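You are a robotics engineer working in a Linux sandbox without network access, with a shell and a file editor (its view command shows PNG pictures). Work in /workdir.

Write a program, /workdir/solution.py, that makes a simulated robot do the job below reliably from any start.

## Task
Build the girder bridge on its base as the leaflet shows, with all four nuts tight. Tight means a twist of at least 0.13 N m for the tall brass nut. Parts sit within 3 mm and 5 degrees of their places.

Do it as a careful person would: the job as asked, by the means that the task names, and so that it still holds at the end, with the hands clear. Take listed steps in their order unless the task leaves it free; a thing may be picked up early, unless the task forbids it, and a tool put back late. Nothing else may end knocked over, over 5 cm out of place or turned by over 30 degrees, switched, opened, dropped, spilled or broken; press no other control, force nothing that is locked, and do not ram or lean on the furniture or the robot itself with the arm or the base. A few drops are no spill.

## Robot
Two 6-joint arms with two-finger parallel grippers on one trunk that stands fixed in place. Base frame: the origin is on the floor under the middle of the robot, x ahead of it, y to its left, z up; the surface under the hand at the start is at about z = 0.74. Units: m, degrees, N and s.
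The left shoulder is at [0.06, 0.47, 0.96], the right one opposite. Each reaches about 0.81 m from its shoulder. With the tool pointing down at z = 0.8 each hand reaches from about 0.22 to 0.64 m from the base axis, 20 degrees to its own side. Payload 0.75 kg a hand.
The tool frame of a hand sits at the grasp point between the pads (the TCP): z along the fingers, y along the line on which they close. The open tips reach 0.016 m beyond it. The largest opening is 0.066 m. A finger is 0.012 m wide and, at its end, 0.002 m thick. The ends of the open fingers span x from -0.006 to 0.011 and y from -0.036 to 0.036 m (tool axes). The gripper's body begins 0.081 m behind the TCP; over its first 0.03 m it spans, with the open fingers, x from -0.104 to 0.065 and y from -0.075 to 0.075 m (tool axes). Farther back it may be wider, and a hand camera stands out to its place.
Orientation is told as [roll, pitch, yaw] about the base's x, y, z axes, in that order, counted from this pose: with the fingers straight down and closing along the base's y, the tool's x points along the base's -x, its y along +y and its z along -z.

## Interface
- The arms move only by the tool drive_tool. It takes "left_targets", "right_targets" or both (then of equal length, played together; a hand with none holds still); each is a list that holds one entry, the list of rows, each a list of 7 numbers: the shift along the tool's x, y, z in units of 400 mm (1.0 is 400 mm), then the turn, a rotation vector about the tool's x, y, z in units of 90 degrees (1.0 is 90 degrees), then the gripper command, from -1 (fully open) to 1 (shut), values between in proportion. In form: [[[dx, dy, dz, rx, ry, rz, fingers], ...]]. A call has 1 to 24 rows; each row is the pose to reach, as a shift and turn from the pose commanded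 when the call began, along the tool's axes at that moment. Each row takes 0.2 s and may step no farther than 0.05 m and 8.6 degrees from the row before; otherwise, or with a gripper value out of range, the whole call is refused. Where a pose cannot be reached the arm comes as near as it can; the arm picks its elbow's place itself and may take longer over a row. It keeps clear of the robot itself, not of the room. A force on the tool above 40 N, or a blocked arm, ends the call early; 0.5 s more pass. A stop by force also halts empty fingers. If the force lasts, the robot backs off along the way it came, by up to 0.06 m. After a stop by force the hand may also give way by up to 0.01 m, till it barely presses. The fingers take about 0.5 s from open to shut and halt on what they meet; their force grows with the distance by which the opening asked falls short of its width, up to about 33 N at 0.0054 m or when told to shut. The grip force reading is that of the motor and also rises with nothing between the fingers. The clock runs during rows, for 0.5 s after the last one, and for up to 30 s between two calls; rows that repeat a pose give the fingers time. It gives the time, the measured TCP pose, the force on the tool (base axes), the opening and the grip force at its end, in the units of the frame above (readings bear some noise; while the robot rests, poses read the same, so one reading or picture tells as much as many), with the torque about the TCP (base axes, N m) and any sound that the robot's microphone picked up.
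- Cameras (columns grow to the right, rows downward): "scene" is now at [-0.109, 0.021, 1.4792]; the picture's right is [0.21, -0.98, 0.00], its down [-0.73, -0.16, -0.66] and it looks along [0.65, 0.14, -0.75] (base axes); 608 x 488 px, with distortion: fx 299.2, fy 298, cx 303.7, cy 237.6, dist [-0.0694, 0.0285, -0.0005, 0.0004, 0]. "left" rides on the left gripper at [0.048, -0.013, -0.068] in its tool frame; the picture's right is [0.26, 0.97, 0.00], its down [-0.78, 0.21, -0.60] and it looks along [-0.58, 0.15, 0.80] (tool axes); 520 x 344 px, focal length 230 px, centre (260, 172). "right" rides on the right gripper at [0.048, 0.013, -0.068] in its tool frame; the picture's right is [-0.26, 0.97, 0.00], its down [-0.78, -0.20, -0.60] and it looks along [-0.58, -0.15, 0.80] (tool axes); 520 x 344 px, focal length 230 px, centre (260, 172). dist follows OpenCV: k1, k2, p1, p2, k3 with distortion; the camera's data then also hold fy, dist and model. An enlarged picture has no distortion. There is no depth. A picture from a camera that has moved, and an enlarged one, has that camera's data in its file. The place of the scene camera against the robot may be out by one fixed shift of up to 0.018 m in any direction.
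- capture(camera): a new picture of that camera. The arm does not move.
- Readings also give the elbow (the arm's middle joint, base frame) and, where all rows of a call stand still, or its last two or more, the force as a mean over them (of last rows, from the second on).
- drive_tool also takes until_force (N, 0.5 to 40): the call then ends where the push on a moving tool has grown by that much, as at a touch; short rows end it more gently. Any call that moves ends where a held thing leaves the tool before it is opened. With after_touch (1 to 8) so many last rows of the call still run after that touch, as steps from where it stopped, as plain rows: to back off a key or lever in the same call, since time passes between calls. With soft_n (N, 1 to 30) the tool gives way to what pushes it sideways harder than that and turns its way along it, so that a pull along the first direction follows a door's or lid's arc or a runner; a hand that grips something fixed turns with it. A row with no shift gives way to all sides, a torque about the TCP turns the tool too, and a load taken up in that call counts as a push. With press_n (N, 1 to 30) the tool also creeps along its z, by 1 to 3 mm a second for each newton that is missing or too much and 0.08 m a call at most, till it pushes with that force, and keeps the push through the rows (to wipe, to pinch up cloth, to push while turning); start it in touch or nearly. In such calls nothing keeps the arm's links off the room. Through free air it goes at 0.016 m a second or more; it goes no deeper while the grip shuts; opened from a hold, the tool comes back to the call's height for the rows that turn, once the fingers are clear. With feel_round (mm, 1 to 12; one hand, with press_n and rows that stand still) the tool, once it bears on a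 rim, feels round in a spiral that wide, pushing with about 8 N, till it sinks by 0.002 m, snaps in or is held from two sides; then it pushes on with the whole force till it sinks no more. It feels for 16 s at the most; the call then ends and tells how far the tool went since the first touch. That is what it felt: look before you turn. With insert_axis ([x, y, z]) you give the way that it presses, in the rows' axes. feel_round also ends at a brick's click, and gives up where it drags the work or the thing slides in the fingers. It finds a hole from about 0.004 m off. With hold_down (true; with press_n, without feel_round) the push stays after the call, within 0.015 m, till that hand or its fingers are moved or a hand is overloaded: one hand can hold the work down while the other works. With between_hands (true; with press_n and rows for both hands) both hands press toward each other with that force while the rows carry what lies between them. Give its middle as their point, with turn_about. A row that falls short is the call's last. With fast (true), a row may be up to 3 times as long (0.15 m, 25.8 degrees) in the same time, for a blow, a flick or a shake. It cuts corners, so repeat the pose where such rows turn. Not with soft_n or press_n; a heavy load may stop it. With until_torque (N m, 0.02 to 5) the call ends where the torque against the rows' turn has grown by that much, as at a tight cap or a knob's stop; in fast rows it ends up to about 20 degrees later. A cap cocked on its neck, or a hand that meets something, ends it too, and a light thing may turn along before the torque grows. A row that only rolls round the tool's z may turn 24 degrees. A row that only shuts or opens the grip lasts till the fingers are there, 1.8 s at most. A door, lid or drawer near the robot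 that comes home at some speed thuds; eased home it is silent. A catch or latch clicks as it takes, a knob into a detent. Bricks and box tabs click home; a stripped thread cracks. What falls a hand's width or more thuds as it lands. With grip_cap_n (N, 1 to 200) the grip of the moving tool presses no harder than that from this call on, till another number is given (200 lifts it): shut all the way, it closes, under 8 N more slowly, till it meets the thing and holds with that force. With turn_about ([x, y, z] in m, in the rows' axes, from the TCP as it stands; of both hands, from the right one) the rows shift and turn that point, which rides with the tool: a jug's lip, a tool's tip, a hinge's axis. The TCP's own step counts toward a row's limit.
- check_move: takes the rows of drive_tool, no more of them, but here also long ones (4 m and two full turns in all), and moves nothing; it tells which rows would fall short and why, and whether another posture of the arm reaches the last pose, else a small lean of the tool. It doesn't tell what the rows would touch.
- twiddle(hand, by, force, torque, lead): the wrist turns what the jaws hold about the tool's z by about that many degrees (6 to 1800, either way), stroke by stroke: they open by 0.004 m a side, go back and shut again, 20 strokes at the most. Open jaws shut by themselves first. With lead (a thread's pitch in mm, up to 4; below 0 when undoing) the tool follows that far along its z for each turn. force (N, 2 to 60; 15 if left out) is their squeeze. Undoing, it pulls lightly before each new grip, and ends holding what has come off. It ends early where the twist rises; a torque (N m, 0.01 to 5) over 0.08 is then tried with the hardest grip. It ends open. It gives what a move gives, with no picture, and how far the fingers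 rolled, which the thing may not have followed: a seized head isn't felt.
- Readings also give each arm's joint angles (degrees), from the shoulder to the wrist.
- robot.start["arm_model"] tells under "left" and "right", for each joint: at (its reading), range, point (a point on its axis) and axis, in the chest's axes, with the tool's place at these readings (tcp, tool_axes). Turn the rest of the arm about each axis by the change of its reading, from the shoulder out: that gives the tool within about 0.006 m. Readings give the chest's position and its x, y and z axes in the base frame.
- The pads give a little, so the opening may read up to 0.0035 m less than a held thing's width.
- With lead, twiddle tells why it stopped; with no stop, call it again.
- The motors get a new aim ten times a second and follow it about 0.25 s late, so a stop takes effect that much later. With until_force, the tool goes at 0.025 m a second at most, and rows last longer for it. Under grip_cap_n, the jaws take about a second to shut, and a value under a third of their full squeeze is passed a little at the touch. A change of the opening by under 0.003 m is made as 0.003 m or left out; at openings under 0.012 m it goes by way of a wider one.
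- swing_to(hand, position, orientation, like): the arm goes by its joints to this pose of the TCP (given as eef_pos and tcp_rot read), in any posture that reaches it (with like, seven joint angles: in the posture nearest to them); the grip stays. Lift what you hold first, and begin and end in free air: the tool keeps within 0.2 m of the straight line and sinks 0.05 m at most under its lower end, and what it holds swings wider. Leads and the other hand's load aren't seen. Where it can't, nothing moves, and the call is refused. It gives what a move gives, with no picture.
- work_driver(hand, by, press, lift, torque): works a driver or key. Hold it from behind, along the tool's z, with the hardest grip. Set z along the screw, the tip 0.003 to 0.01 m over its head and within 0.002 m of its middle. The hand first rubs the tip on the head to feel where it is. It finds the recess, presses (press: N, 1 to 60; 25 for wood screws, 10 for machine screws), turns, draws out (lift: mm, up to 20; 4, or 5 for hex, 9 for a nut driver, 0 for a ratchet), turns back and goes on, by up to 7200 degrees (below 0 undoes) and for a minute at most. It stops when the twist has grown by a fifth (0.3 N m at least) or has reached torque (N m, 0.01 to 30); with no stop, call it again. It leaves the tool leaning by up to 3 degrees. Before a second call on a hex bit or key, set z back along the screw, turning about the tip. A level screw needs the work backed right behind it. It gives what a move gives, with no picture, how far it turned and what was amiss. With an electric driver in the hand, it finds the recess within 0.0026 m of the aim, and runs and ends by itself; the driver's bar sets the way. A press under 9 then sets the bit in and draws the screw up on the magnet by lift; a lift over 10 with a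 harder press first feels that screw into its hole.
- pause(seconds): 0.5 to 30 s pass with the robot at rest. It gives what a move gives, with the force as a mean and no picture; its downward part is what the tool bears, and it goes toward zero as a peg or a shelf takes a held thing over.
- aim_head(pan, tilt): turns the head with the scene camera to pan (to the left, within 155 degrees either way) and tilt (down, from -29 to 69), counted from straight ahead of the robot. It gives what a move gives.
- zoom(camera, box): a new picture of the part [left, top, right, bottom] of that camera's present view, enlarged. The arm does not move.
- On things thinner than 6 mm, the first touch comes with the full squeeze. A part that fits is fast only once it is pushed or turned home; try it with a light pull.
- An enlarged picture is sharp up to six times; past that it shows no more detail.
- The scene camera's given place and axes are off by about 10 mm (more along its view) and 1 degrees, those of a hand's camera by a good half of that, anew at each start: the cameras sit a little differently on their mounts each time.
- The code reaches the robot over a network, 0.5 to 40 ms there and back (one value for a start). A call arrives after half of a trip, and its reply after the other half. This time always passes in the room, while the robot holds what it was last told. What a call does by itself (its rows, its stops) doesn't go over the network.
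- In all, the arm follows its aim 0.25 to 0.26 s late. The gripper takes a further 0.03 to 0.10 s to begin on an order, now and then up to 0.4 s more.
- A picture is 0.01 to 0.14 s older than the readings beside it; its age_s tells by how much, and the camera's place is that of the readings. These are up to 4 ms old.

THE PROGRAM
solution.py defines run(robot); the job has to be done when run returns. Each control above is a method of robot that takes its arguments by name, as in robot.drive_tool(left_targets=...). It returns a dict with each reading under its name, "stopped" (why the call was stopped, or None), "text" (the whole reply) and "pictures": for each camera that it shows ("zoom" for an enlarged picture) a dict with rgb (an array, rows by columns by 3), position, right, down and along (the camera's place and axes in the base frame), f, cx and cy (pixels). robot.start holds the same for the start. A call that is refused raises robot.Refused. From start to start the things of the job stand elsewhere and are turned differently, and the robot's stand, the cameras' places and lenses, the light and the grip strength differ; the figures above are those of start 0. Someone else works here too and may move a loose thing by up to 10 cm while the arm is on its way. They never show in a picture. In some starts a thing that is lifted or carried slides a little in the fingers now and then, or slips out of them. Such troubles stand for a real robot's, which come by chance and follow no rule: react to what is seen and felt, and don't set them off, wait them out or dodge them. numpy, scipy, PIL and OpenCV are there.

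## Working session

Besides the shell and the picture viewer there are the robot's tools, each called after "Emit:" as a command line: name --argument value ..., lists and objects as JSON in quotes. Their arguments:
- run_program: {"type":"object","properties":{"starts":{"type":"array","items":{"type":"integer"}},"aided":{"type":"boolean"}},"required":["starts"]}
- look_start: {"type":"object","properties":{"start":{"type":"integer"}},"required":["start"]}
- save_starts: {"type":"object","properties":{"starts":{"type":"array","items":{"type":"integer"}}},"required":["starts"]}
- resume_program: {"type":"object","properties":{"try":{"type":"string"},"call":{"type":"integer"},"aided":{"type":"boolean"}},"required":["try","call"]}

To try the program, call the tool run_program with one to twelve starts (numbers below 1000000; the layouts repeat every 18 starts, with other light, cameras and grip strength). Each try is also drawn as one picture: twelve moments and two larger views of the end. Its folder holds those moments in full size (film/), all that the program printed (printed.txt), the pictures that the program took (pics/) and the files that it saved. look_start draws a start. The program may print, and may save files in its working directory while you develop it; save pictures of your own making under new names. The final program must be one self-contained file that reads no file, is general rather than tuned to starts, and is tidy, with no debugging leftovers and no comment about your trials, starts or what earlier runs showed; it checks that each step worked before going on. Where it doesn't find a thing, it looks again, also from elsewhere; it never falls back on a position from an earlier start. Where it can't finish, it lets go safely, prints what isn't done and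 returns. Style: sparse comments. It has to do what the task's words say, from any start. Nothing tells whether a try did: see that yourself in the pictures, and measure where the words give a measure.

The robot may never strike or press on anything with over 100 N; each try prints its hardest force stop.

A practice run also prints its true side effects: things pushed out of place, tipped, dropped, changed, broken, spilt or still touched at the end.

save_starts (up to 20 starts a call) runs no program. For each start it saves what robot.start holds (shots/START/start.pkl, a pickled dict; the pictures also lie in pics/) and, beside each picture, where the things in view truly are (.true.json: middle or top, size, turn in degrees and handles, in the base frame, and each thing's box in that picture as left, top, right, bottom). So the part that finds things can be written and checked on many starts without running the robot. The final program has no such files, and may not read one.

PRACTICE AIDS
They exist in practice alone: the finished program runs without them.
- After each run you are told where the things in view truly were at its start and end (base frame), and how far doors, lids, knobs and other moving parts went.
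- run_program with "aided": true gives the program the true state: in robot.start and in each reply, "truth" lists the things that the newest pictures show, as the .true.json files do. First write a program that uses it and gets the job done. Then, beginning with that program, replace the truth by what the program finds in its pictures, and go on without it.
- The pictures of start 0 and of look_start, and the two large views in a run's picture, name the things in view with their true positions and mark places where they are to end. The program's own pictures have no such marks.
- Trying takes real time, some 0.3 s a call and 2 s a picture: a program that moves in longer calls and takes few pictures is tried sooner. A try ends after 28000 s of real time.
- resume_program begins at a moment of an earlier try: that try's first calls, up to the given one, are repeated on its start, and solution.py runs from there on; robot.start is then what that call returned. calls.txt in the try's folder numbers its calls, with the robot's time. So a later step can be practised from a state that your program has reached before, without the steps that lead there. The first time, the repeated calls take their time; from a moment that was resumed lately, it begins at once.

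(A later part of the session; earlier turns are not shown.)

```bash
cd /workdir && cat src/a_kin.py src/c_parts.py
```

```text
"""Builds the girder bridge: finds the parts, calibrates both arms on the base, seats each part by sight, runs the nuts down."""
from collections import namedtuple
from itertools import product

import cv2
import numpy as np
from scipy import ndimage
from scipy.linalg import block_diag
from scipy.optimize import least_squares
from scipy.spatial import ConvexHull
from scipy.spatial.transform import Rotation as Rot

MM, DEG = 0.001, np.pi / 180
TABLE = 0.74


class Trouble(Exception):
    """A step did not work out."""


# ---------------------------------------------------------------- poses and arm kinematics

DOWN = np.diag([-1.0, 1.0, -1.0])
FLANGE = np.array([[0.0, 0, 1], [0, 1, 0], [-1, 0, 0]])
UPPER_ARM, KINK, FOREARM, HAND = np.hypot(0.06, 0.3), np.arctan2(0.06, 0.3), 0.3, 0.1998


def spin(axis, angle):
    c, s = np.cos(angle), np.sin(angle)
    i, j = (axis + 1) % 3, (axis + 2) % 3
    R = np.zeros(np.shape(angle) + (3, 3))
    R[..., axis, axis] = 1
    R[..., i, i] = R[..., j, j] = c
    R[..., j, i], R[..., i, j] = s, -s
    return R


def pose(R=np.eye(3), p=(0, 0, 0)):
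    R, p = np.asarray(R, float), np.asarray(p, float)
    T = np.zeros(np.broadcast_shapes(R.shape[:-2], p.shape[:-1]) + (4, 4))
    T[..., :3, :3], T[..., :3, 3], T[..., 3, 3] = R, p, 1
    return T


def flat(x, y, z, yaw=0.0):
    return pose(spin(2, yaw), np.stack(np.broadcast_arrays(x, y, z), -1))


def up(height):
    return flat(0, 0, height)


def heading(T):
    return np.arctan2(T[..., 1, 0], T[..., 0, 0])


def inv(T):
    Rt = np.swapaxes(T[..., :3, :3], -1, -2)
    return pose(Rt, -(Rt @ T[..., :3, 3:])[..., 0])


def apply(T, P):
    if np.ndim(P) == 1:
        return T[..., :3, :3] @ P + T[..., :3, 3]
    return P @ np.swapaxes(T[..., :3, :3], -1, -2) + T[..., None, :3, 3]


def place(balls, T):
    """Balls (x, y, z, radius) carried to each of these poses."""
    P = apply(T, balls[..., :3])
    return np.concatenate([P, np.broadcast_to(balls[..., 3:], P.shape[:-1] + (1,))], -1)


def offset(T):
    """A pose as six numbers: shift and rotation vector."""
    return np.concatenate([T[..., :3, 3], Rot.from_matrix(T[..., :3, :3]).as_rotvec()], -1)


def nudge(d):
    return pose(Rot.from_rotvec(d[..., 3:]).as_matrix(), d[..., :3])


def sigma(shift, turn):
    """Six standard deviations, from mm and degrees."""
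    return np.r_[np.broadcast_to(shift, 3) * MM, np.broadcast_to(turn, 3) * DEG]


def shoulder(side):
    return np.array([0.06, 0.47 * side, 0.96])


def elbow(q, side):
    R = spin(2, -side * q[..., 0]) @ spin(1, q[..., 1])
    return pose(R @ spin(1, q[..., 2] - np.pi / 2), shoulder(side) + R @ [0.06, 0, 0.3])


def forward(q, side):
    E = elbow(q, side)
    R = E[..., :3, :3] @ spin(0, -side * q[..., 3]) @ spin(1, q[..., 4]) @ spin(0, -side * q[..., 5]) @ FLANGE
    return pose(R, E[..., :3, 3] + FOREARM * E[..., :3, 0] + HAND * R[..., 2])


def inverse(T, side):
    """Joint angles with the elbow up and the wrist bent down; NaN out of reach."""
    w = T[..., :3, 3] - HAND * T[..., :3, 2] - shoulder(side)
    r = np.hypot(w[..., 0], w[..., 1])
    d = np.hypot(r, w[..., 2])
    with np.errstate(invalid='ignore'):
        lift = np.arccos((UPPER_ARM ** 2 + d * d - FOREARM ** 2) / (2 * UPPER_ARM * d))
        bend = np.arccos((UPPER_ARM ** 2 + FOREARM ** 2 - d * d) / (2 * UPPER_ARM * FOREARM))
    azimuth = np.arctan2(w[..., 1], w[..., 0])
    q2 = np.pi / 2 - np.arctan2(w[..., 2], r) - lift - KINK
    q3 = np.pi + KINK - bend
    M = np.swapaxes(spin(2, azimuth) @ spin(1, q2 + q3 - np.pi / 2), -1, -2) @ T[..., :3, :3] @ FLANGE.T
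    q4 = np.arctan2(M[..., 1, 0], -M[..., 2, 0])
    q5 = np.arccos(np.clip(M[..., 0, 0], -1, 1))
    q6 = np.arctan2(M[..., 0, 1], M[..., 0, 2])
    return np.stack([-side * azimuth, q2, q3, -side * q4, q5, -side * q6], -1)


# ---------------------------------------------------------------- the kit and the gripper (mm; origin at the bottom middle, x along the length)

ROD_X, ROD_Y, PIN_X, PITCH, TOP = 101.6, 38.1, 33.87, 12.7, 15.6
BOTH = (-1, 1)
RODS = [(a * ROD_X, b * ROD_Y) for a in BOTH for b in BOTH]
PAD = np.array([2.5, 0, 16]) * MM
# sections of a finger: z, its span in x, and its span in y beyond half the opening
FINGER = np.array([(16, -3.5, 8.5, 0, 2), (-52, -26, 31, 6.5, 26), (-81, -18, 23, 6, 28)])


def hand_shape(opening):
    half = opening / 2 / MM
    fingers = [np.vstack([box((x0, x1), (s * (half + y0), s * (half + y1)), (z,)) for z, x0, x1, y0, y1 in FINGER]) for s in BOTH]
    body = [box(54, 156, (-104, -81)), box((-115, 30), 70, (-160, -100)), lathe([(90, -240), (90, -150)], n=8)]
    return Shape([(V, 'grey') for V in fingers + body], step=200)


FOREARM_SHAPE = Shape([(box((-30, 330), 80, (-35, 35)), 'grey')], step=400)


def finger_skin():
    points = []
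    for z in (16, 13, 9, 4, -2, -9, -17, -26, -35, -44, -52, -62, -72):
        x0, x1, y0, y1 = (np.interp(-z, -FINGER[:, 0], column) for column in FINGER.T[1:])
        points += [(x, y, z, 0.02 * (16 - z)) for x in np.linspace(x0, x1, int((x1 - x0) / 7) + 2) for y in (y0, y1)]
        points += [(x, y, z, 0.02 * (16 - z)) for x in (x0, x1) for y in np.linspace(y0, y1, int((y1 - y0) / 8) + 2)[1:-1]]
    return np.array(points) * MM


SKIN = finger_skin()
# balls (x, y, z, radius) that fill the rail, the camera, the motor, the depth camera and the wrist
BODY = np.array([(x, y, -92, 12) for x in (-15, 0, 15) for y in range(-66, 67, 12)] + [(54, y, -76, 14) for y in (-13, 0, 13)]
                + [(x, y, -122, 24) for x in (-30, 0) for y in (-15, 15)] + [(x, 0, z, 28) for x in (-65, -90) for z in (-122, -138)]
                + [(0, 0, z, 40) for z in (-160, -185, -210)]) * MM
HAND_BALLS = np.vstack([SKIN, SKIN * [1, -1, 1, 1], BODY])
SLIDES = np.outer(np.repeat([1, -1, 0], [len(SKIN), len(SKIN), len(BODY)]), [0, 1, 0, 0])


def gripper(opening):
    """The gripper as balls (x, y, z, radius) in the tool frame, for each opening."""
    return HAND_BALLS + np.asarray(opening)[..., None, None] / 2 * SLIDES


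def slab(length, width, low, high, x=0.0, y=0.0):
    return x, y, (low + high) / 2, length / 2, width / 2, (high - low) / 2, 0


def post(diameter, low, high, x=0.0, y=0.0):
    return x, y, (low + high) / 2, 0, 0, (high - low) / 2, diameter / 2


def pin(foot, top, at=(0, 0), cone=3.5):
    return lathe([(6, foot), (6, top - cone), (3, top)], at, 12), 'grey'


def walls(length, width, low, high, colour):
    return [(box(length, (s * width / 2, s * (width / 2 - 1.5)), (low, high)), colour) for s in BOTH]


def grips(width, heights, along=(0,), across=(0,), yaws=(0,), fetch=False):
    """Rows of: opening, the fingertips' place, the yaw of the closing line from the part's y, the lean about it, only to fetch."""
    return [(width, x, y, z + 6 * abs(np.sin(lean * DEG)), yaw, lean, fetch)
            for z, x, y, yaw, lean in product(heights, along, across, yaws, np.arange(-45, 46, 15 if fetch else 7.5))]


class Kind:
    """A sort of part: how it looks, the room it takes, its symmetry, how it is held, and its seats (x, y, z, yaw) on the base's top."""

    def __init__(self, name, shape, blocks, symmetry=2, holds=(), seats=(), holes=(), tips=101):
        self.name, self.shape, self.colour = name, shape, shape.solids[0][1]
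        self.blocks = np.float32(blocks) * np.float32(MM)
        self.turns = flat(0, 0, 0, np.arange(symmetry) * 2 * np.pi / symmetry)
        self.round = symmetry > 6
        self.seats = [flat(x * MM, y * MM, (TOP + z) * MM, yaw * DEG) for x, y, z, yaw in seats]
        self.holes, self.tips = np.array(holes) * MM, (TOP + tips) * MM
        width, x, y, z, yaw, self.leans, fetch = np.array(holds, float).reshape(-1, 7).T
        R = spin(2, yaw * DEG) @ spin(1, self.leans * DEG) @ DOWN
        self.grips = pose(R, np.c_[x, y, z] * MM - R @ (PAD * (len(holes) > 1, 1, 1)))
        self.widths, self.firm, self.styles = width * MM, fetch == 0, self.leans + 100 * yaw + 1e5 * fetch
        self.effort = np.square(self.leans / 28) + np.square(x / 18) + 4 * fetch + 0.03 * (z - z.min(initial=99)) * (fetch == 0)
        body = place(BODY, self.grips)
        self.effort[(self.distance(body[..., :3]) - body[..., 3]).min(1) < 4 * MM] = np.inf

    def distance(self, P):
        d = np.maximum(np.abs(P[..., None, :] - self.blocks[:, :3]) - self.blocks[:, 3:6], 0)
        return np.hypot(np.maximum(np.hypot(d[..., 0], d[..., 1]) - self.blocks[:, 6], 0), d[..., 2]).min(-1)


BASE = Kind(
    'base',
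    Shape([(box(270, 116, (TOP - 12, TOP)), 'wood'), (box(124, 112, (TOP, TOP + 0.2)), 'teal')]
          + [pin(TOP, TOP + 102, at, 4.5) for at in RODS], step=2.5),
    [slab(270, 116, 0, TOP)] + [post(6, TOP, TOP + 102, *at) for at in RODS])
PIER = Kind(
    'pier', Shape([(lathe([(21, 0), (22, 0.5), (22, 35.5), (21, 36)], n=36), 'cream')], [(0, 0, 0, 0, 36, 6.7)], 1.5),
    [post(22, 0, 36)], 24, grips(22, (19, 25)), [(x, y, 0, 0) for x, y in RODS], [(0, 0, 0)])
GIRDER = Kind(
    'girder',
    Shape([(box(101.6, 31.75, (10.5, 12)), 'green'), *walls(101.6, 31.75, 0, 11.8, 'green'), pin(12, 21)],
          [(0, PITCH * (i + 0.5), s * PITCH / 2, 10.5, 12, 4) for i in range(-4, 4) for s in BOTH]
          + [(0, s * ROD_Y, 0, 10.5, 12, 6.5) for s in BOTH]),
    [slab(101.6, 31.75, 0, 12), post(6, 12, 22)], 2,
    grips(31.75, (3,), range(-36, 37, 12)) + grips(6, (13.6,), yaws=range(0, 180, 30), fetch=True),
    [(s * ROD_X, 0, 25.5, 90) for s in BOTH], [(s * ROD_Y, 0, 10.5) for s in BOTH])
DECK = Kind(
    'deck',
    Shape([(box(241.3, 50.8, (0, 1.5)), 'blue'), *walls(241.3, 50.8, 0.2, 12, 'blue')],
          [(0, PITCH * i, PITCH * j, 0, 1.5, 4) for i in range(-9, 10) for j in (-1.5, -0.5, 0.5, 1.5) if abs(i) != 8 or abs(j) > 1]
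          + [(0, s * ROD_X, 0, 0, 1.5, 6.5) for s in BOTH], 3),
    [slab(241.3, 50.8, 0, 12)], 2, grips(50.8, (2.5,), range(-30, 31, 15)), [(0, 0, 37.5, 0)], [(s * ROD_X, 0, 0) for s in BOTH], 46.5)
TRUSS = Kind(
    'truss',
    Shape([(lathe([(14, 0), (14, 52)], (s * ROD_X, 0)), 'red') for s in BOTH]
          + [(box(191, 12, (42, 52)), 'red'), (box(191, 16, (0, 1.5)), 'red'), (box(191, 2, (0.2, 12)), 'red')]
          + [pin(52, 61, (s * PIN_X, 0)) for s in BOTH], [(i, s * ROD_X, 0, 0, 52, 6.8) for i, s in enumerate(BOTH)], 2.5),
    [slab(217.2, 14, 0, 52)] + [post(6, 52, 62, s * PIN_X) for s in BOTH], 2, grips(12, (43,), range(-30, 31, 15)),
    [(0, s * ROD_Y, 37.5, 0) for s in BOTH], [(s * ROD_X, 0, 0) for s in BOTH])
TIE = Kind(
    'tie',
    Shape([(box(95.25, 19.05, (0, 1.5)), 'yellow'), *walls(44, 19.05, 0.2, 12, 'yellow')],
          [(0, PITCH * i, 0, 0, 1.5, 4) for i in range(-2, 3)] + [(0, s * ROD_Y, 0, 0, 1.5, 6.5) for s in BOTH], 1.5),
    [slab(95.25, 19.05, 0, 1.5), slab(44, 19.05, 0, 12)], 2,
    grips(19.05, (3,), (-12, 0, 12)) + grips(44, (3.5,), across=(-8.8, 8.8), yaws=(90,), fetch=True),
    [(x, 0, 89.5, 90) for x in (-ROD_X, -PIN_X, PIN_X, ROD_X)], [(s * ROD_Y, 0, 0) for s in BOTH])
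NUT = Kind(
    'nut', Shape([(lathe([(13, 0), (13, 10)], n=6), 'brass')], [(0, 0, 0, 0, 10, 6.5)], 0.8),
    [post(15, 0, 10)], 6, grips(13, (2.5,)) + [(13, 0, 0, 5.5, 0, 0, False)], [(x, y, 91, 0) for x, y in RODS], [(0, 0, 0)])
TURNING, THREAD = len(NUT.grips) - 1, 1.25 * MM
NUT.effort[TURNING] = np.inf  # this grip clears the tie, but is too shallow to carry by
KIT = (PIER, GIRDER, DECK, TRUSS, TIE, NUT)
```

```bash
cd /workdir && cat src/d_room.py
```

```text
# ---------------------------------------------------------------- what stands on the table

AREA = np.array([[0.16, -0.76], [0.92, 0.68]])
CELL, LAYERS = 4 * MM, np.arange(0, 0.3, 8 * MM)
ON_TABLE = sigma((10, 10, 0.7), (0.2, 0.2, 8))


class Part:
    """A part at a pose in the room; once it is seated, `seat` is its pose on the base."""

    def __init__(self, kind, at):
        self.kind, self.at, self.seat, self.tight = kind, at, None, False


class Room:
    def __init__(self):
        self.base, self.parts = None, []
        self.clutter = self.floor = self.safe = None

    def set_base(self, at):
        self.base.at = at
        for part in self.seated():
            part.at = at @ part.seat

    def seated(self):
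        return [part for part in self.parts if part.seat is not None]

    def loose(self, kind=None):
        return [part for part in self.parts if part.seat is None and kind in (None, part.kind)]

    def forget(self, part):
        if part in self.loose():
            self.parts.remove(part)

    def things(self, but=()):
        return [thing for thing in [self.base] + self.parts if thing not in but]

    def cells(self, balls):
        index = np.rint((balls[..., :3] - np.r_[AREA[0], TABLE]) / [CELL, CELL, LAYERS[1]]).astype(int)
        return tuple(np.moveaxis(index.clip(0, np.array(self.clutter.shape) - 1), -1, 0))

    def clutter_gap(self, balls):
        return self.clutter[self.cells(balls)] - balls[..., 3]

    def floor_gap(self, balls):
        return self.floor[self.cells(balls)[:2]]

    def gap(self, balls, but=(), limit=0.03, clutter=True):
        """For each set of balls (x, y, z, radius): the least distance, up to `limit`, to the things and the clutter."""
        P, radius = np.float32(balls[..., :3].reshape(-1, 3)), np.float32(balls[..., 3].ravel())
        gap = np.minimum(self.clutter_gap(balls).ravel(), limit) if clutter else np.full(len(P), limit)
        low = np.flatnonzero(P[:, 2] - radius < TABLE + 0.12 + limit)
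        if len(low):
            reach = radius[low].max() + limit
            span = P[low].min(0) - reach, P[low].max(0) + reach
            for thing in self.things(but):
                corners = apply(thing.at, thing.kind.shape.corners)
                first, last = corners.min(0), corners.max(0)
                if np.all(first < span[1]) and np.all(last > span[0]):
                    near = low[np.all((P[low] > first - reach) & (P[low] < last + reach), 1)]
                    gap[near] = np.minimum(gap[near], thing.kind.distance(apply(np.float32(inv(thing.at)), P[near])) - radius[near])
        return gap.reshape(balls.shape[:-1]).min(-1)

    def covered(self, pic, cam, but=(), more=()):
        """The pixels that known things cover."""
        bodies = [(thing.kind.shape, thing.at) for thing in self.things(but) if thing] + list(more)
        return np.uint8(paint(pic, cam, bodies, whole=True)[0] >= 0)

    def screens(self, but=()):
        return [(thing.kind.shape, [thing.at], 0.5 * MM) for thing in self.things(but) if thing]

    def support(self, xy):
        """The height of the surface under a point."""
        local = apply(inv(self.base.at), np.r_[xy[:2], TABLE])
        return TABLE + TOP * MM * np.all(np.abs(local[:2]) < BASE.shape.high[:2])

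    def find_base(self, pic, cam):
        """Places the base, with what is built on it, by the scene picture; gives the camera's corrected pose."""
        built = [(BASE.shape, np.eye(4))] + [(part.kind.shape, part.seat) for part in self.seated()]
        nothing = np.zeros(pic.sat.shape, np.uint8)
        if self.base:
            centres = [self.base.at[:3, 3] + (x, y, 0) for x in (-0.08, 0, 0.08) for y in (-0.08, 0, 0.08)]
        else:
            _, _, stats, middles = cv2.connectedComponentsWithStats(np.uint8(pic.likeness(NAMES.index('teal')) > 0.5))
            centres = [pic.ground(cam, middles[1 + k], TABLE + TOP * MM) for k in np.argsort(-stats[1:, 4])[:3]]
        yaws = heading(self.base.at) + np.arange(-60, 61, 4) * DEG if self.base else np.arange(-180, 0, 4) * DEG
        tries = [match(pic, cam, built, flat(x, y, TABLE, yaws), nothing, 0.045) for x, y, _ in centres]
        score, at = max(tries, key=lambda t: t[0], default=(0, None))
        if score < 0.4:
            raise Trouble('the base is not to be seen')
        bodies = {n: (shape, ['base', seat]) for n, (shape, seat) in enumerate(built)}
        free = {'base': sigma((20, 20, 0.01), (0.01, 0.01, 5)), 'camera': sigma(0.01, 0.01) if self.base else sigma((8, 8, 15), 1)}
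        poses, _, seen, _ = fit([(pic, ['camera'])], bodies, [], {'base': at, 'camera': cam}, free, (12, 8, 6, 4, 3, 2, 2))
        if seen[0] < 0.55:
            raise Trouble('the base is not to be seen clearly')
        self.base = self.base or Part(BASE, at)
        self.set_base(poses['base'])
        return poses['camera']

    def find_parts(self, pic, cam, kind, count, blind=()):
        """Adds up to `count` loose parts of a kind that the picture shows and the room does not list yet."""
        shape, tried, found = kind.shape, {}, []
        step = 2 * np.pi if kind.round else min(15 * DEG, 5 * MM / shape.radius)
        yaws = np.arange(0, 2 * np.pi / len(kind.turns), step)
        while len(found) < count:
            known = self.covered(pic, cam, more=blind)
            mask = np.uint8(pic.likeness(kind.colour) > 0.5) & (1 - cv2.dilate(known, np.ones((3, 3))))
            _, _, stats, middles = cv2.connectedComponentsWithStats(cv2.morphologyEx(mask, cv2.MORPH_CLOSE, np.ones((3, 3))))
            offers = []
            for stat, middle in zip(stats[1:], middles[1:]):
                if stat[4] < 20:
                    continue
                key = tuple(stat)
                if key not in tried:
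                    tried[key] = self.try_blob(pic, cam, kind, yaws, middle, stat[4], known, blind)
                offers.append(key)
            best = max(offers, key=lambda key: tried[key][0], default=None)
            if best is None or tried[best][0] < 1.25:
                break
            found.append(Part(kind, tried[best][1]))
            self.parts.append(found[-1])
            tried = {key: offer for key, offer in tried.items() if offer[0] < 0.5}
        return found

    def try_blob(self, pic, cam, kind, yaws, middle, area, known, blind):
        shape = kind.shape
        x, y, _ = pic.ground(cam, middle, TABLE + shape.middle[2])
        if np.hypot(*(self.base.at[:2, 3] - (x, y))) > 0.62 or not np.all((AREA[0] < (x, y)) & ((x, y) < AREA[1])):
            return 0, None
        guesses = flat(x, y, self.support((x, y)), yaws)
        if not 0.2 < area / max((paint(pic, cam, [(shape, guesses[0])])[0] == kind.colour).sum(), 1) < 4:
            return 0, None
        score, at = match(pic, cam, [(shape, np.eye(4))], guesses, known, 0.006 + 0.4 * shape.radius)
        if score < 0.35:
            return 0, None
        screens = self.screens() + [(other, [T], 3 * MM) for other, T in blind]
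        poses, _, seen, _ = fit([(pic, [cam])], {0: (shape, ['part'])}, screens, {'part': at}, {'part': ON_TABLE}, (5, 3, 2, 1.5))
        x, y, _ = poses['part'][:3, 3]
        at = flat(x, y, self.support((x, y)), heading(poses['part']))
        core = apply(at, kind.blocks[0, :3] + np.outer((-0.8, 0, 0.8), kind.blocks[0, 3:6] * (1, 0, 0)))
        return (score + seen[0], at) if self.gap(np.c_[core, np.zeros(3)], clutter=False) > MM else (0, None)

    def refine(self, pic, cam):
        """Corrects the scene camera by all that stands upright on the table."""
        things = dict(enumerate([self.base] + self.loose()))
        free = {n: sigma((20, 20, 0.01), (0.01, 0.01, 5)) for n in map(str, things)}
        poses = {str(n): thing.at for n, thing in things.items()}
        bodies = {n: (thing.kind.shape, [str(n)]) for n, thing in things.items()}
        poses = fit([(pic, ['camera'])], bodies, [], dict(poses, camera=cam), dict(free, camera=sigma((6, 6, 15), 1)), (2, 2, 2)).poses
        for n, thing in things.items():
            thing.at = poses[str(n)]
        return poses['camera']

    def map_clutter(self, pic, cam):
        """Bounds, by their silhouettes, the things on the table that are no part of the job."""
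        light = np.log(cv2.GaussianBlur(pic.rgb.mean(2), (0, 0), 1.0) + 15)
        rough = np.hypot(cv2.Sobel(light, -1, 1, 0), cv2.Sobel(light, -1, 0, 1)) / 8 * pic.f / 1000
        covered = self.covered(pic, cam)
        known, around = (cv2.dilate(covered, np.ones((n, n))) > 0 for n in (15, 41))
        light -= np.median(light[around & ~known])
        busy = np.uint8((rough > 0.04) | (cv2.blur(pic.sat, (3, 3)) > 0.2) | (light < -0.6))
        count, regions = cv2.connectedComponents(1 - cv2.dilate(busy, np.ones((3, 3))), connectivity=4)
        border = np.bincount(regions[around], minlength=count)
        plain = (border > 100) & (np.abs(np.bincount(regions[around], light[around], count)) < 0.2 * border)
        table = plain[regions] & (regions > 0)
        for thing in self.parts:
            outline = pic.project(apply(inv(cam) @ thing.at, thing.kind.shape.corners))
            known |= cv2.fillConvexPoly(np.zeros_like(busy), cv2.convexHull(np.int32(outline)), 1) > 0
        foreign = cv2.morphologyEx(np.uint8(~table & ~known), cv2.MORPH_OPEN, np.ones((7, 7)))
        X, Y = np.meshgrid(*[np.arange(a, b, CELL) for a, b in AREA.T], indexing='ij')

        def seen(mask, height):
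            uv = pic.project(apply(inv(cam), np.dstack([X, Y, np.full_like(X, TABLE + height)])))
            return cv2.remap(np.uint8(mask), np.float32(uv), None, cv2.INTER_NEAREST, borderMode=cv2.BORDER_REPLICATE) > 0

        top = cv2.fillConvexPoly(np.zeros(X.shape, np.uint8), cv2.convexHull(cv2.findNonZero(np.uint8(seen(table, 0)))), 1) > 0
        solid = np.logical_and.accumulate([top & seen(foreign, height) for height in LAYERS]).transpose(1, 2, 0)
        solid[..., 0] = solid[..., 1]
        solid[Y < min(thing.at[1, 3] for thing in self.things()) - 0.01] &= LAYERS < 0.04  # past the table's end, the wall would pass for a thing
        self.clutter = np.float32(ndimage.distance_transform_edt(~solid, sampling=(CELL, CELL, LAYERS[1])))
        self.floor = np.float32(ndimage.distance_transform_edt(top & ~seen(foreign, 0), sampling=CELL))
        if self.safe is None:  # whatever lies between things that stand on the table is table
            self.safe = ConvexHull(np.vstack([apply(thing.at, thing.kind.shape.corners * (0.9, 1, 1))[:, :2] for thing in self.things()])).equations
```

```bash
cd /workdir && cat src/e_arm.py
```

```text
# ---------------------------------------------------------------- one arm: calibration, moves, looks

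OPEN = 0.066
# joint offsets, the arm's stand and the camera's mount
ERROR_SIGMA = np.r_[np.array([0.7, 0.7, 1.2, 3, 2, 2]) * DEG, sigma((20, 20, 10), (0.8, 0.8, 1.5)), sigma((5, 5, 8), 1)]
SHOULDER, WRIST = np.eye(6)[[1, 5]]
# what the soft joints need on top of a posture: on the way, at the end of a stroke down, and further for going up again
SAG, LAG, REVERSE = np.array([(0, -1.1, -0.7, 0, 0, 0), (0.18, -0.5, -0.15, 0, -0.15, -0.16), (0, -1.2, -0.8, 0, 0.4, 0)]) * DEG


def strain(q, least_elbow=30):
    """How awkward a posture is; infinite where the arm cannot hold it well."""
    q = np.nan_to_num(q / DEG, nan=999)
    possible = np.all((q > (-120, -70, least_elbow, -160, 12, -163)) & (q < (120, 68, 165, 160, 120, 163)), -1)
    cost = np.square(np.maximum(42 - q[..., 2], 0) / 9) + np.square(np.maximum(32 - q[..., 4], 0) / 14)
    cost += np.square(q[..., 3] / 110) + np.square(q[..., 5] / 200)
    return np.where(possible, cost, np.inf)


def enlarge(robot, camera, P, closest):
    """The part of a camera's view that holds these points, which are given in its own axes."""
    whole = robot.start['pictures'][camera]
    size = np.array(whole['rgb'].shape[1::-1], float)
    uv = (whole['f'] * P[:, :2] / np.maximum(P[:, 2:], 0.01) + (whole['cx'], whole['cy'])).clip(0, size)
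    half = size / 2 * np.clip((np.ptp(uv, axis=0) / size).max() * 1.15, 1 / closest, 0.9)
    middle = ((uv.min(0) + uv.max(0)) / 2).clip(half, size - half)
    return robot.zoom(camera=camera, box=[*map(float, middle - half), *map(float, middle + half)])['pictures']['zoom']


class Scene:
    """The camera on the head; `cam` is its true pose."""

    def __init__(self, robot):
        self.robot, self.cam, self.grey = robot, None, None

    def panorama(self):
        """The whole work area, pieced together from enlargements."""
        whole = self.robot.start['pictures']['scene']
        view, size = Picture(whole), np.array(whole['rgb'].shape[1::-1])
        uv = view.project(apply(inv(view.told), box((0.21, 0.86), (-0.66, 0.62), (TABLE + 0.02,))))
        low, high = np.maximum(uv.min(0), 0), np.minimum(uv.max(0), size)
        tile = size * whole['f'] / 1200
        corners = product(*[np.linspace(a, b - t, int(np.ceil((b - a) / (0.92 * t)))) for a, b, t in zip(low, high, tile)])
        pic = Picture(stitch([self.robot.zoom(camera='scene', box=[*map(float, c), *map(float, c + tile)])['pictures']['zoom'] for c in corners]))
        self.grey = pic.grey
        return pic

    def look(self, points):
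        return Picture(enlarge(self.robot, 'scene', apply(inv(self.cam), points), 6), self.grey)


class Arm:
    def __init__(self, robot, room, name):
        self.robot, self.room, self.name = robot, room, name
        self.side = 1 if name == 'left' else -1
        self.reply, self.opening, self.held, self.grip = robot.start, OPEN, None, None
        self.told_mount = inv(self.told_tool()) @ Picture(robot.start['pictures'][name]).told
        self.q = self.aim = inverse(self.told_tool(), self.side)
        self.adrift, self.parked, self.calibrated, self.bias, self.target = True, False, False, LAG, np.eye(4)
        self.idle_torques = []
        self.set_error(np.zeros(18))

    def set_error(self, error):
        S = pose(p=shoulder(self.side))
        self.error, self.stand, self.mount = error, S @ nudge(error[6:12]) @ inv(S), self.told_mount @ nudge(error[12:])

    def move_stand(self, hand):
        """Corrects the calibration for the present place by a small pose of the tool."""
        change = self.tool() @ hand @ inv(self.tool())
        self.stand, self.target = change @ self.stand, change @ self.target

    def trim(self, hand=np.eye(4)):
        """The same, but counted from the calibration as it was made."""
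        before = self.stand
        self.set_error(self.error)
        self.target = self.stand @ inv(before) @ self.target
        self.move_stand(hand)

    def told_tool(self):
        return pose(Rot.from_euler('xyz', self.reply[self.name + '_tcp_rot'], degrees=True).as_matrix() @ DOWN, self.reply[self.name + '_eef_pos'])

    def tool(self, q=None):
        """Where the tool truly is at these readings."""
        return self.stand @ forward((self.q if q is None else q) + self.error[:6], self.side)

    def joints(self, T):
        return inverse(inv(self.stand) @ T, self.side) - self.error[:6]

    def width(self):
        return self.reply[self.name + '_grip_width']

    def balls(self, T):
        local = gripper(self.width() if self.held else self.opening)
        if self.held:
            skin = apply(self.grip, self.held.kind.shape.skin)
            local = np.vstack([local, np.c_[skin, np.zeros(len(skin))]])
        return place(local, T)

    def gap(self, T):
        balls = self.balls(T)
        return np.minimum(self.room.gap(balls, [self.held]), (balls[..., 2] - balls[..., 3]).min(-1) - TABLE)

    def note(self, reply):
        self.reply, self.parked = reply, False
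        self.q = inverse(self.told_tool(), self.side)

    def drive(self, rows, opening=None):
        """Runs through rows of joint angles."""
        self.opening = self.opening if opening is None else float(np.clip(opening, 0, OPEN))
        if not np.all(np.isfinite(rows)):
            raise Trouble('a pose is out of reach')
        for _ in range(2):
            way = np.array([self.aim, *rows])
            rows = [q for a, b, n in zip(way, way[1:], self.steps(way, 0.047)) for q in np.linspace(a, b, int(0.95 * n) + 2)[1:]]
        for k in range(0, len(rows), 24):
            moves = offset(inv(forward(self.aim, self.side)) @ forward(np.array(rows[k:k + 24]), self.side))
            moves = np.c_[moves[:, :3] / 0.4, moves[:, 3:] / (90 * DEG), np.full(len(moves), 1 - 2 * self.opening / OPEN)]
            self.note(self.robot.drive_tool(**{self.name + '_targets': [moves.tolist()]}))
            if self.reply['stopped'] or 'out of reach' in self.reply['text']:
                self.aim, self.adrift = self.q, True
                raise Trouble(f'the {self.name} arm was stopped: {self.reply["stopped"] or "out of reach"}')
            self.aim = rows[k:k + 24][-1]

    def steps(self, q, step):
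        """How many rows it takes from each posture to the next."""
        T = forward(q, self.side)
        d = offset(inv(T[:-1]) @ T[1:])
        return np.max([np.linalg.norm(d[:, :3], axis=1) / step, np.linalg.norm(d[:, 3:], axis=1) / (7.5 * DEG), np.abs(np.diff(q, axis=0)).max(1) / (10 * DEG)], 0)

    def rows(self, waypoints, step=0.04):
        """Rows from waypoint to waypoint that ease in and out."""
        waypoints = np.array(waypoints)
        q = np.vstack([waypoints[:1]] + [np.linspace(a, b, 13)[1:] for a, b in zip(waypoints, waypoints[1:])])
        length = np.r_[0, np.cumsum(1e-6 + self.steps(q, step))]
        pace = np.ones(int(length[-1]) + 2)
        pace[[0, -1]] = 0.5
        marks = np.cumsum(pace) / pace.sum() * length[-1]
        return list(np.stack([np.interp(marks, length, column) for column in q.T], 1))

    def climb(self, q, count):
        """Postures 2 cm apart, straight up from q; near full reach, by the shoulder alone."""
        path = [q]
        for _ in range(count):
            higher = self.joints(up(0.02) @ self.tool(path[-1]))
            if not (np.isfinite(strain(higher, min(q[2] / DEG - 4, 30))) and np.abs(higher - path[-1]).max() < 20 * DEG):
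                higher = path[-1] - [0, 0.02 / np.linalg.norm((self.tool(path[-1])[:3, 3] - shoulder(self.side))[:2]), 0, 0, 0, 0]
            path.append(higher)
        return path

    def travel(self, goal, opening=None):
        """Goes to these joint angles by the lowest way that clears everything."""
        if not np.all(np.isfinite(goal)):
            raise Trouble('a pose is out of reach')
        self.opening = self.opening if opening is None else min(opening, OPEN)
        self.trim()
        ends = self.climb(self.q, 16), self.climb(goal, 16)
        heights = [self.tool(np.array(path))[:, 2, 3] for path in ends]
        best = (-np.inf, 0, 0)
        for level in np.arange(min(heights[0][0], heights[1][0]), TABLE + 0.34, 0.02):
            i, j = (min(np.searchsorted(h, level - 0.005), 16) for h in heights)
            count = int(np.abs(ends[0][i] - ends[1][j]).max() / (2 * DEG)) + 2
            gap = self.gap(self.tool(np.linspace(ends[0][i], ends[1][j], min(count, 50)))).min()
            best = max(best, (gap - 0.02 * level, i, j))
            if gap > 0.018:
                break
        _, i, j = best
        ends = np.array(ends) + SAG
        rows = self.rows(ends[0][:i + 1], 0.03) + [ends[0][i]] if i else []
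        if self.adrift:
            self.drive(rows)
            self.sync(ends[0][i])
            rows = []
        rows += self.rows([ends[0][i], ends[1][j]])
        self.drive(rows + ([ends[1][j]] * 2 + self.rows(ends[1][j::-1], 0.025) if j else []))

    def sync(self, q):
        """Commands a pose outright, so that it is known again what the rows count from."""
        T = forward(q, self.side)
        self.note(self.robot.swing_to(hand=self.name, position=T[:3, 3].tolist(), like=self.reply[self.name + '_joint angles'],
                                      orientation=Rot.from_matrix(T[:3, :3] @ DOWN).as_euler('xyz', degrees=True).tolist()))
        self.aim, self.adrift = q, False

    def park(self):
        if not self.parked:
            q = inverse(pose(DOWN, (0.27, 0.47 * self.side, 1.04)), self.side)
            if self.room.base:
                self.travel(q)
            else:
                self.sync(q)
            self.parked = True

    def stroke(self, target):
        """Comes down to a pose, always in the same way, so that the joints' friction leaves the same error."""
        outward = (target[:3, 3] - shoulder(self.side)) * (1, 1, 0)
        across = np.cross((0, 0, self.side), outward / np.linalg.norm(outward))

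        def at(height, aside=0.0, lift=0.0):
            T = pose(spin(2, aside * self.side * 3 * DEG) @ target[:3, :3], target[:3, 3] + aside * 8 * MM * across + (0, 0, height))
            return self.joints(T) - SHOULDER * lift * DEG

        top, aside = next(((h, a) for h, a in ((0.012, 1), (0.012, -1), (0.024, 1), (0.012, 0.5), (0.04, 1), (0.06, 1))
                           if np.all(np.isfinite(at(h, a))) and self.gap(self.tool(at(h, a, 0.7))) > 4 * MM), (0.012, 0.3))
        way = [at(top, aside, 2.5), at(top, aside / 2, 1.5), at(top, 0, 0.6)] + [at(h) for h in np.arange(top, 0.011, -0.008)]
        way = np.array(way + [at(h * MM) for h in (10, 8, 6, 4, 2, 0)]) + self.bias
        if not np.all(np.isfinite(way)) or np.abs(way - self.aim).max() > 40 * DEG:
            raise Trouble('a pose is out of reach')
        self.drive(self.rows([self.aim, way[0]], 0.03)[1:] + list(way))
        self.target = target

    def learn(self, attempt):
        self.bias = self.bias + max(1 / (1.2 + attempt), 0.3) * (self.joints(self.target) - self.q)

    def shift(self, rise, step=2 * MM):
        """Goes on from the last stroke, straight down or up."""
        way = up(np.linspace(0, rise, int(abs(rise) / step) + 2)[1:]) @ self.target
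        q = self.joints(way)
        q = q[np.isfinite(strain(q, 12))] if rise > 0 else q
        self.drive(list(q + self.bias + REVERSE * (rise > 0)))
        self.target = way[-1]

    def sink(self, height, give, step=2 * MM):
        """Goes on down to a height, unless the tool is held up by more than `give`; tells how far above it ends."""
        while True:
            left, behind = self.tool()[2, 3] - (height, self.target[2, 3])
            if left < MM or behind > give:
                return left
            self.shift(-min(left, 0.024, give + 0.012 - behind), step)

    def glide(self, goal, step=3 * MM):
        """Goes on from the last stroke in a straight line, allowing for the joints that turn back."""
        turn, shift = heading(goal @ inv(self.target)), goal[:3, 3] - self.target[:3, 3]
        t = np.linspace(0, 1, int(max(np.linalg.norm(shift) / step, abs(turn) / DEG)) + 2)
        q = self.joints(pose(spin(2, t * turn) @ self.target[:3, :3], self.target[:3, 3] + np.outer(t, shift)))
        self.drive(list(q[1:] + self.bias + REVERSE * (np.diff(q, axis=0) * REVERSE > 0)))
        self.target = goal

    def haul(self, goal):
        """Glides to a pose against a load, leading the tool by as much as it lags; ends with the strain taken off."""
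        start, origin = self.target, self.tool()
        turn, shift = heading(goal @ inv(origin)), goal[:3, 3] - origin[:3, 3]
        lead = np.zeros(3)
        for t in np.r_[np.linspace(0, 1, int(np.linalg.norm(shift) / 0.012) + 2)[1:], 1, 1, 1]:
            self.glide(pose(spin(2, t * turn) @ start[:3, :3], start[:3, 3] + t * shift + lead))
            behind = origin[:3, 3] + t * shift - self.tool()[:3, 3]
            log(' haul', behind * 1e3, lead * 1e3, offset(inv(self.target) @ self.tool())[3:] / DEG, self.reply[self.name + '_ft_force'], self.width() * 1e3)  #DEV
            lead = (lead + np.r_[0.4 * behind[:2], behind[2] - np.clip(behind[2], -MM, MM)]).clip(-0.028, 0.028)
            if t == 1 and np.linalg.norm(behind) < 4 * MM:
                break
        self.relax()

    def room_to_roll(self, q):
        return 160 * DEG + self.side * q[..., 5]

    def roll(self, angle):
        """Turns the tool about its own axis, clockwise as seen from above; gives the wrist's torque."""
        self.drive([self.aim - WRIST * self.side * angle])
        self.target = self.target @ flat(0, 0, 0, angle)
        return -self.tool()[:3, 2] @ self.reply[self.name + '_ft_torque']

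    def relax(self):
        """Takes the strain off the arm by commanding the pose that it is in."""
        self.target = self.tool()
        self.drive(list(np.linspace(self.aim, self.q + self.bias + 0.4 * REVERSE, 4)[1:]))

    def stir(self, radius, yaw=0.0):
        """Works the tool round in a small circle, so that what it presses on a pin's tip can slip over it."""
        t = np.arange(9) * np.pi / 4
        way = pose(spin(2, yaw * np.sin(1.5 * t)) @ self.target[:3, :3], self.target[:3, 3] + radius * np.c_[np.cos(t), np.sin(t), 0 * t])
        self.drive(list(self.joints(np.array([*way, self.target])) + self.bias))

    def set_fingers(self, opening):
        self.drive([self.aim] * 2, opening)
        return self.width()

    def look(self, points=None, closest=4.0):
        """A picture from the hand: the whole view, or the part of it that holds these points."""
        if points is None:
            data = self.robot.capture(camera=self.name)['pictures'][self.name]
        else:
            data = enlarge(self.robot, self.name, apply(inv(self.tool() @ self.mount), points), closest)
        pic = Picture(data, None if points is None else self.grey)
        pic.q = self.q = inverse(pic.told @ inv(self.told_mount), self.side)
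        pic.cam = self.tool() @ self.mount
        return pic

    def screens(self):
        return [(hand_shape(self.width()), [self.tool()], 1.5 * MM), (FOREARM_SHAPE, [self.stand @ elbow(self.q + self.error[:6], self.side)], 0)]

    def viewpoints(self, spots, distances, tilts):
        """Safe postures from which the camera sees these spots beside the fingers."""
        sight = self.mount[:3, :3] @ [0, -0.32, 0.95]
        level = Rot.align_vectors([(0, 0, 1)], [sight])[0].as_matrix()
        poses = []
        for spot in spots:
            ahead = np.arctan2(*(spot - shoulder(self.side))[1::-1])
            for distance, tilt, turn, roll in product(distances, tilts, (-45, 0, 45), range(-150, 151, 50)):
                R = spin(2, ahead + turn * DEG) @ spin(1, -tilt * DEG) @ DOWN @ spin(2, roll * DEG) @ level
                poses.append(pose(R, spot - R @ (self.mount[:3, 3] + distance * sight)))
        poses = np.array(poses)
        q = self.joints(poses)
        good = (strain(q) < 2.5) & (poses[:, 2, 3] > TABLE + 0.16) & (poses[:, 2, 2] < -0.55) & (poses[:, 1, 3] * self.side > -0.2)
        good[good] = self.gap(poses[good]) > 0.029
        return q[good]

    def sight_base(self, pic):
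        """The camera's true pose by the base in its picture, with its covariance, or None."""
        base = self.room.base.at
        x, y = np.meshgrid(np.linspace(-0.13, 0.13, 27), np.linspace(-0.055, 0.055, 12))
        P = apply(inv(pic.cam) @ base, np.c_[x.ravel(), y.ravel(), np.full(x.size, TOP * MM)])
        turns = np.array([(a, b, 0) for a in np.arange(-15, 16, 1.5) for b in np.arange(-15, 16, 1.5)]) * DEG
        uv = pic.project(P @ Rot.from_rotvec(turns).as_matrix())
        teal, wood = (sample(pic.likeness(NAMES.index(name)), uv) for name in ('teal', 'wood'))
        turn = turns[np.where(np.abs(x.ravel()) < 0.062, 2 * teal, wood).sum(1).argmax()]
        screens = [(hand_shape(self.width()), [self.tool()], 5 * MM)] + self.room.screens([self.room.base])
        fits = [fit([(pic, ['camera'])], {0: (BASE.shape, [base])}, screens, {'camera': pic.cam @ nudge(np.r_[0, 0, 0, turn[:2], roll * DEG])},
                    {'camera': sigma(20, 6)}, (20, 15, 10, 8, 6, 4, 3, 2, 1)) for roll in (-5, 0, 5)]
        poses, spread, seen, _ = max(fits, key=lambda f: f.share[0])
        return (poses['camera'], spread['camera']) if seen[0] > 0.6 else None

    def calibrate(self):
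        """Fits joint offsets, stand and camera mount to views of the base from many sides; gives the pictures."""
        base = self.room.base.at
        spots = apply(base, np.array([(x, 0, 0.03) for x in (-0.06, 0, 0.06)]))
        for distances in ((0.22, 0.28), (0.28, 0.34), (0.34, 0.42), (0.42, 0.5)):
            offers = self.viewpoints(spots, distances, (10, 25, 40, 52, 62))
            if len(offers) >= 60:
                break
        if len(offers) < 10:
            raise Trouble(f'the {self.name} camera cannot get a view of the base')
        spread = offers * (3, 2, 1, 1, 1.3, 0.7)
        chosen = [strain(offers).argmin()]
        while len(chosen) < 10:
            chosen.append(np.linalg.norm(spread[:, None] - spread[chosen], axis=2).min(1).argmax())
        sights, pictures = [], []
        while chosen:
            k = chosen.pop(np.abs(offers[chosen] - self.aim).max(1).argmin())
            self.travel(offers[k])
            self.drive([self.aim])
            pictures.append(self.look())
            sight = self.sight_base(pictures[-1])
            if sight:
                sights.append((self.q, sight[0], np.linalg.cholesky(np.linalg.inv(sight[1] + np.diag(sigma(0.3, 0.06) ** 2))).T))
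        if len(sights) < 6:
            raise Trouble(f'the {self.name} camera saw the base too seldom')
        q, cameras, weights = map(np.array, zip(*sights))

        def misses(error):
            self.set_error(error)
            return np.r_[np.einsum('nij,nj->ni', weights, offset(inv(cameras) @ self.tool(q) @ self.mount)).ravel(), error / ERROR_SIGMA]

        solution = least_squares(misses, np.zeros(18), x_scale=ERROR_SIGMA, loss='soft_l1')
        if np.median(np.abs(misses(solution.x))) > 2:
            self.set_error(np.zeros(18))
            raise Trouble(f'the views of the {self.name} camera do not agree')
        self.calibrated, self.grey = True, np.median([pic.grey for pic in pictures], 0)
        for pic in pictures:
            pic.cam = self.tool(pic.q) @ self.mount
        return pictures
```

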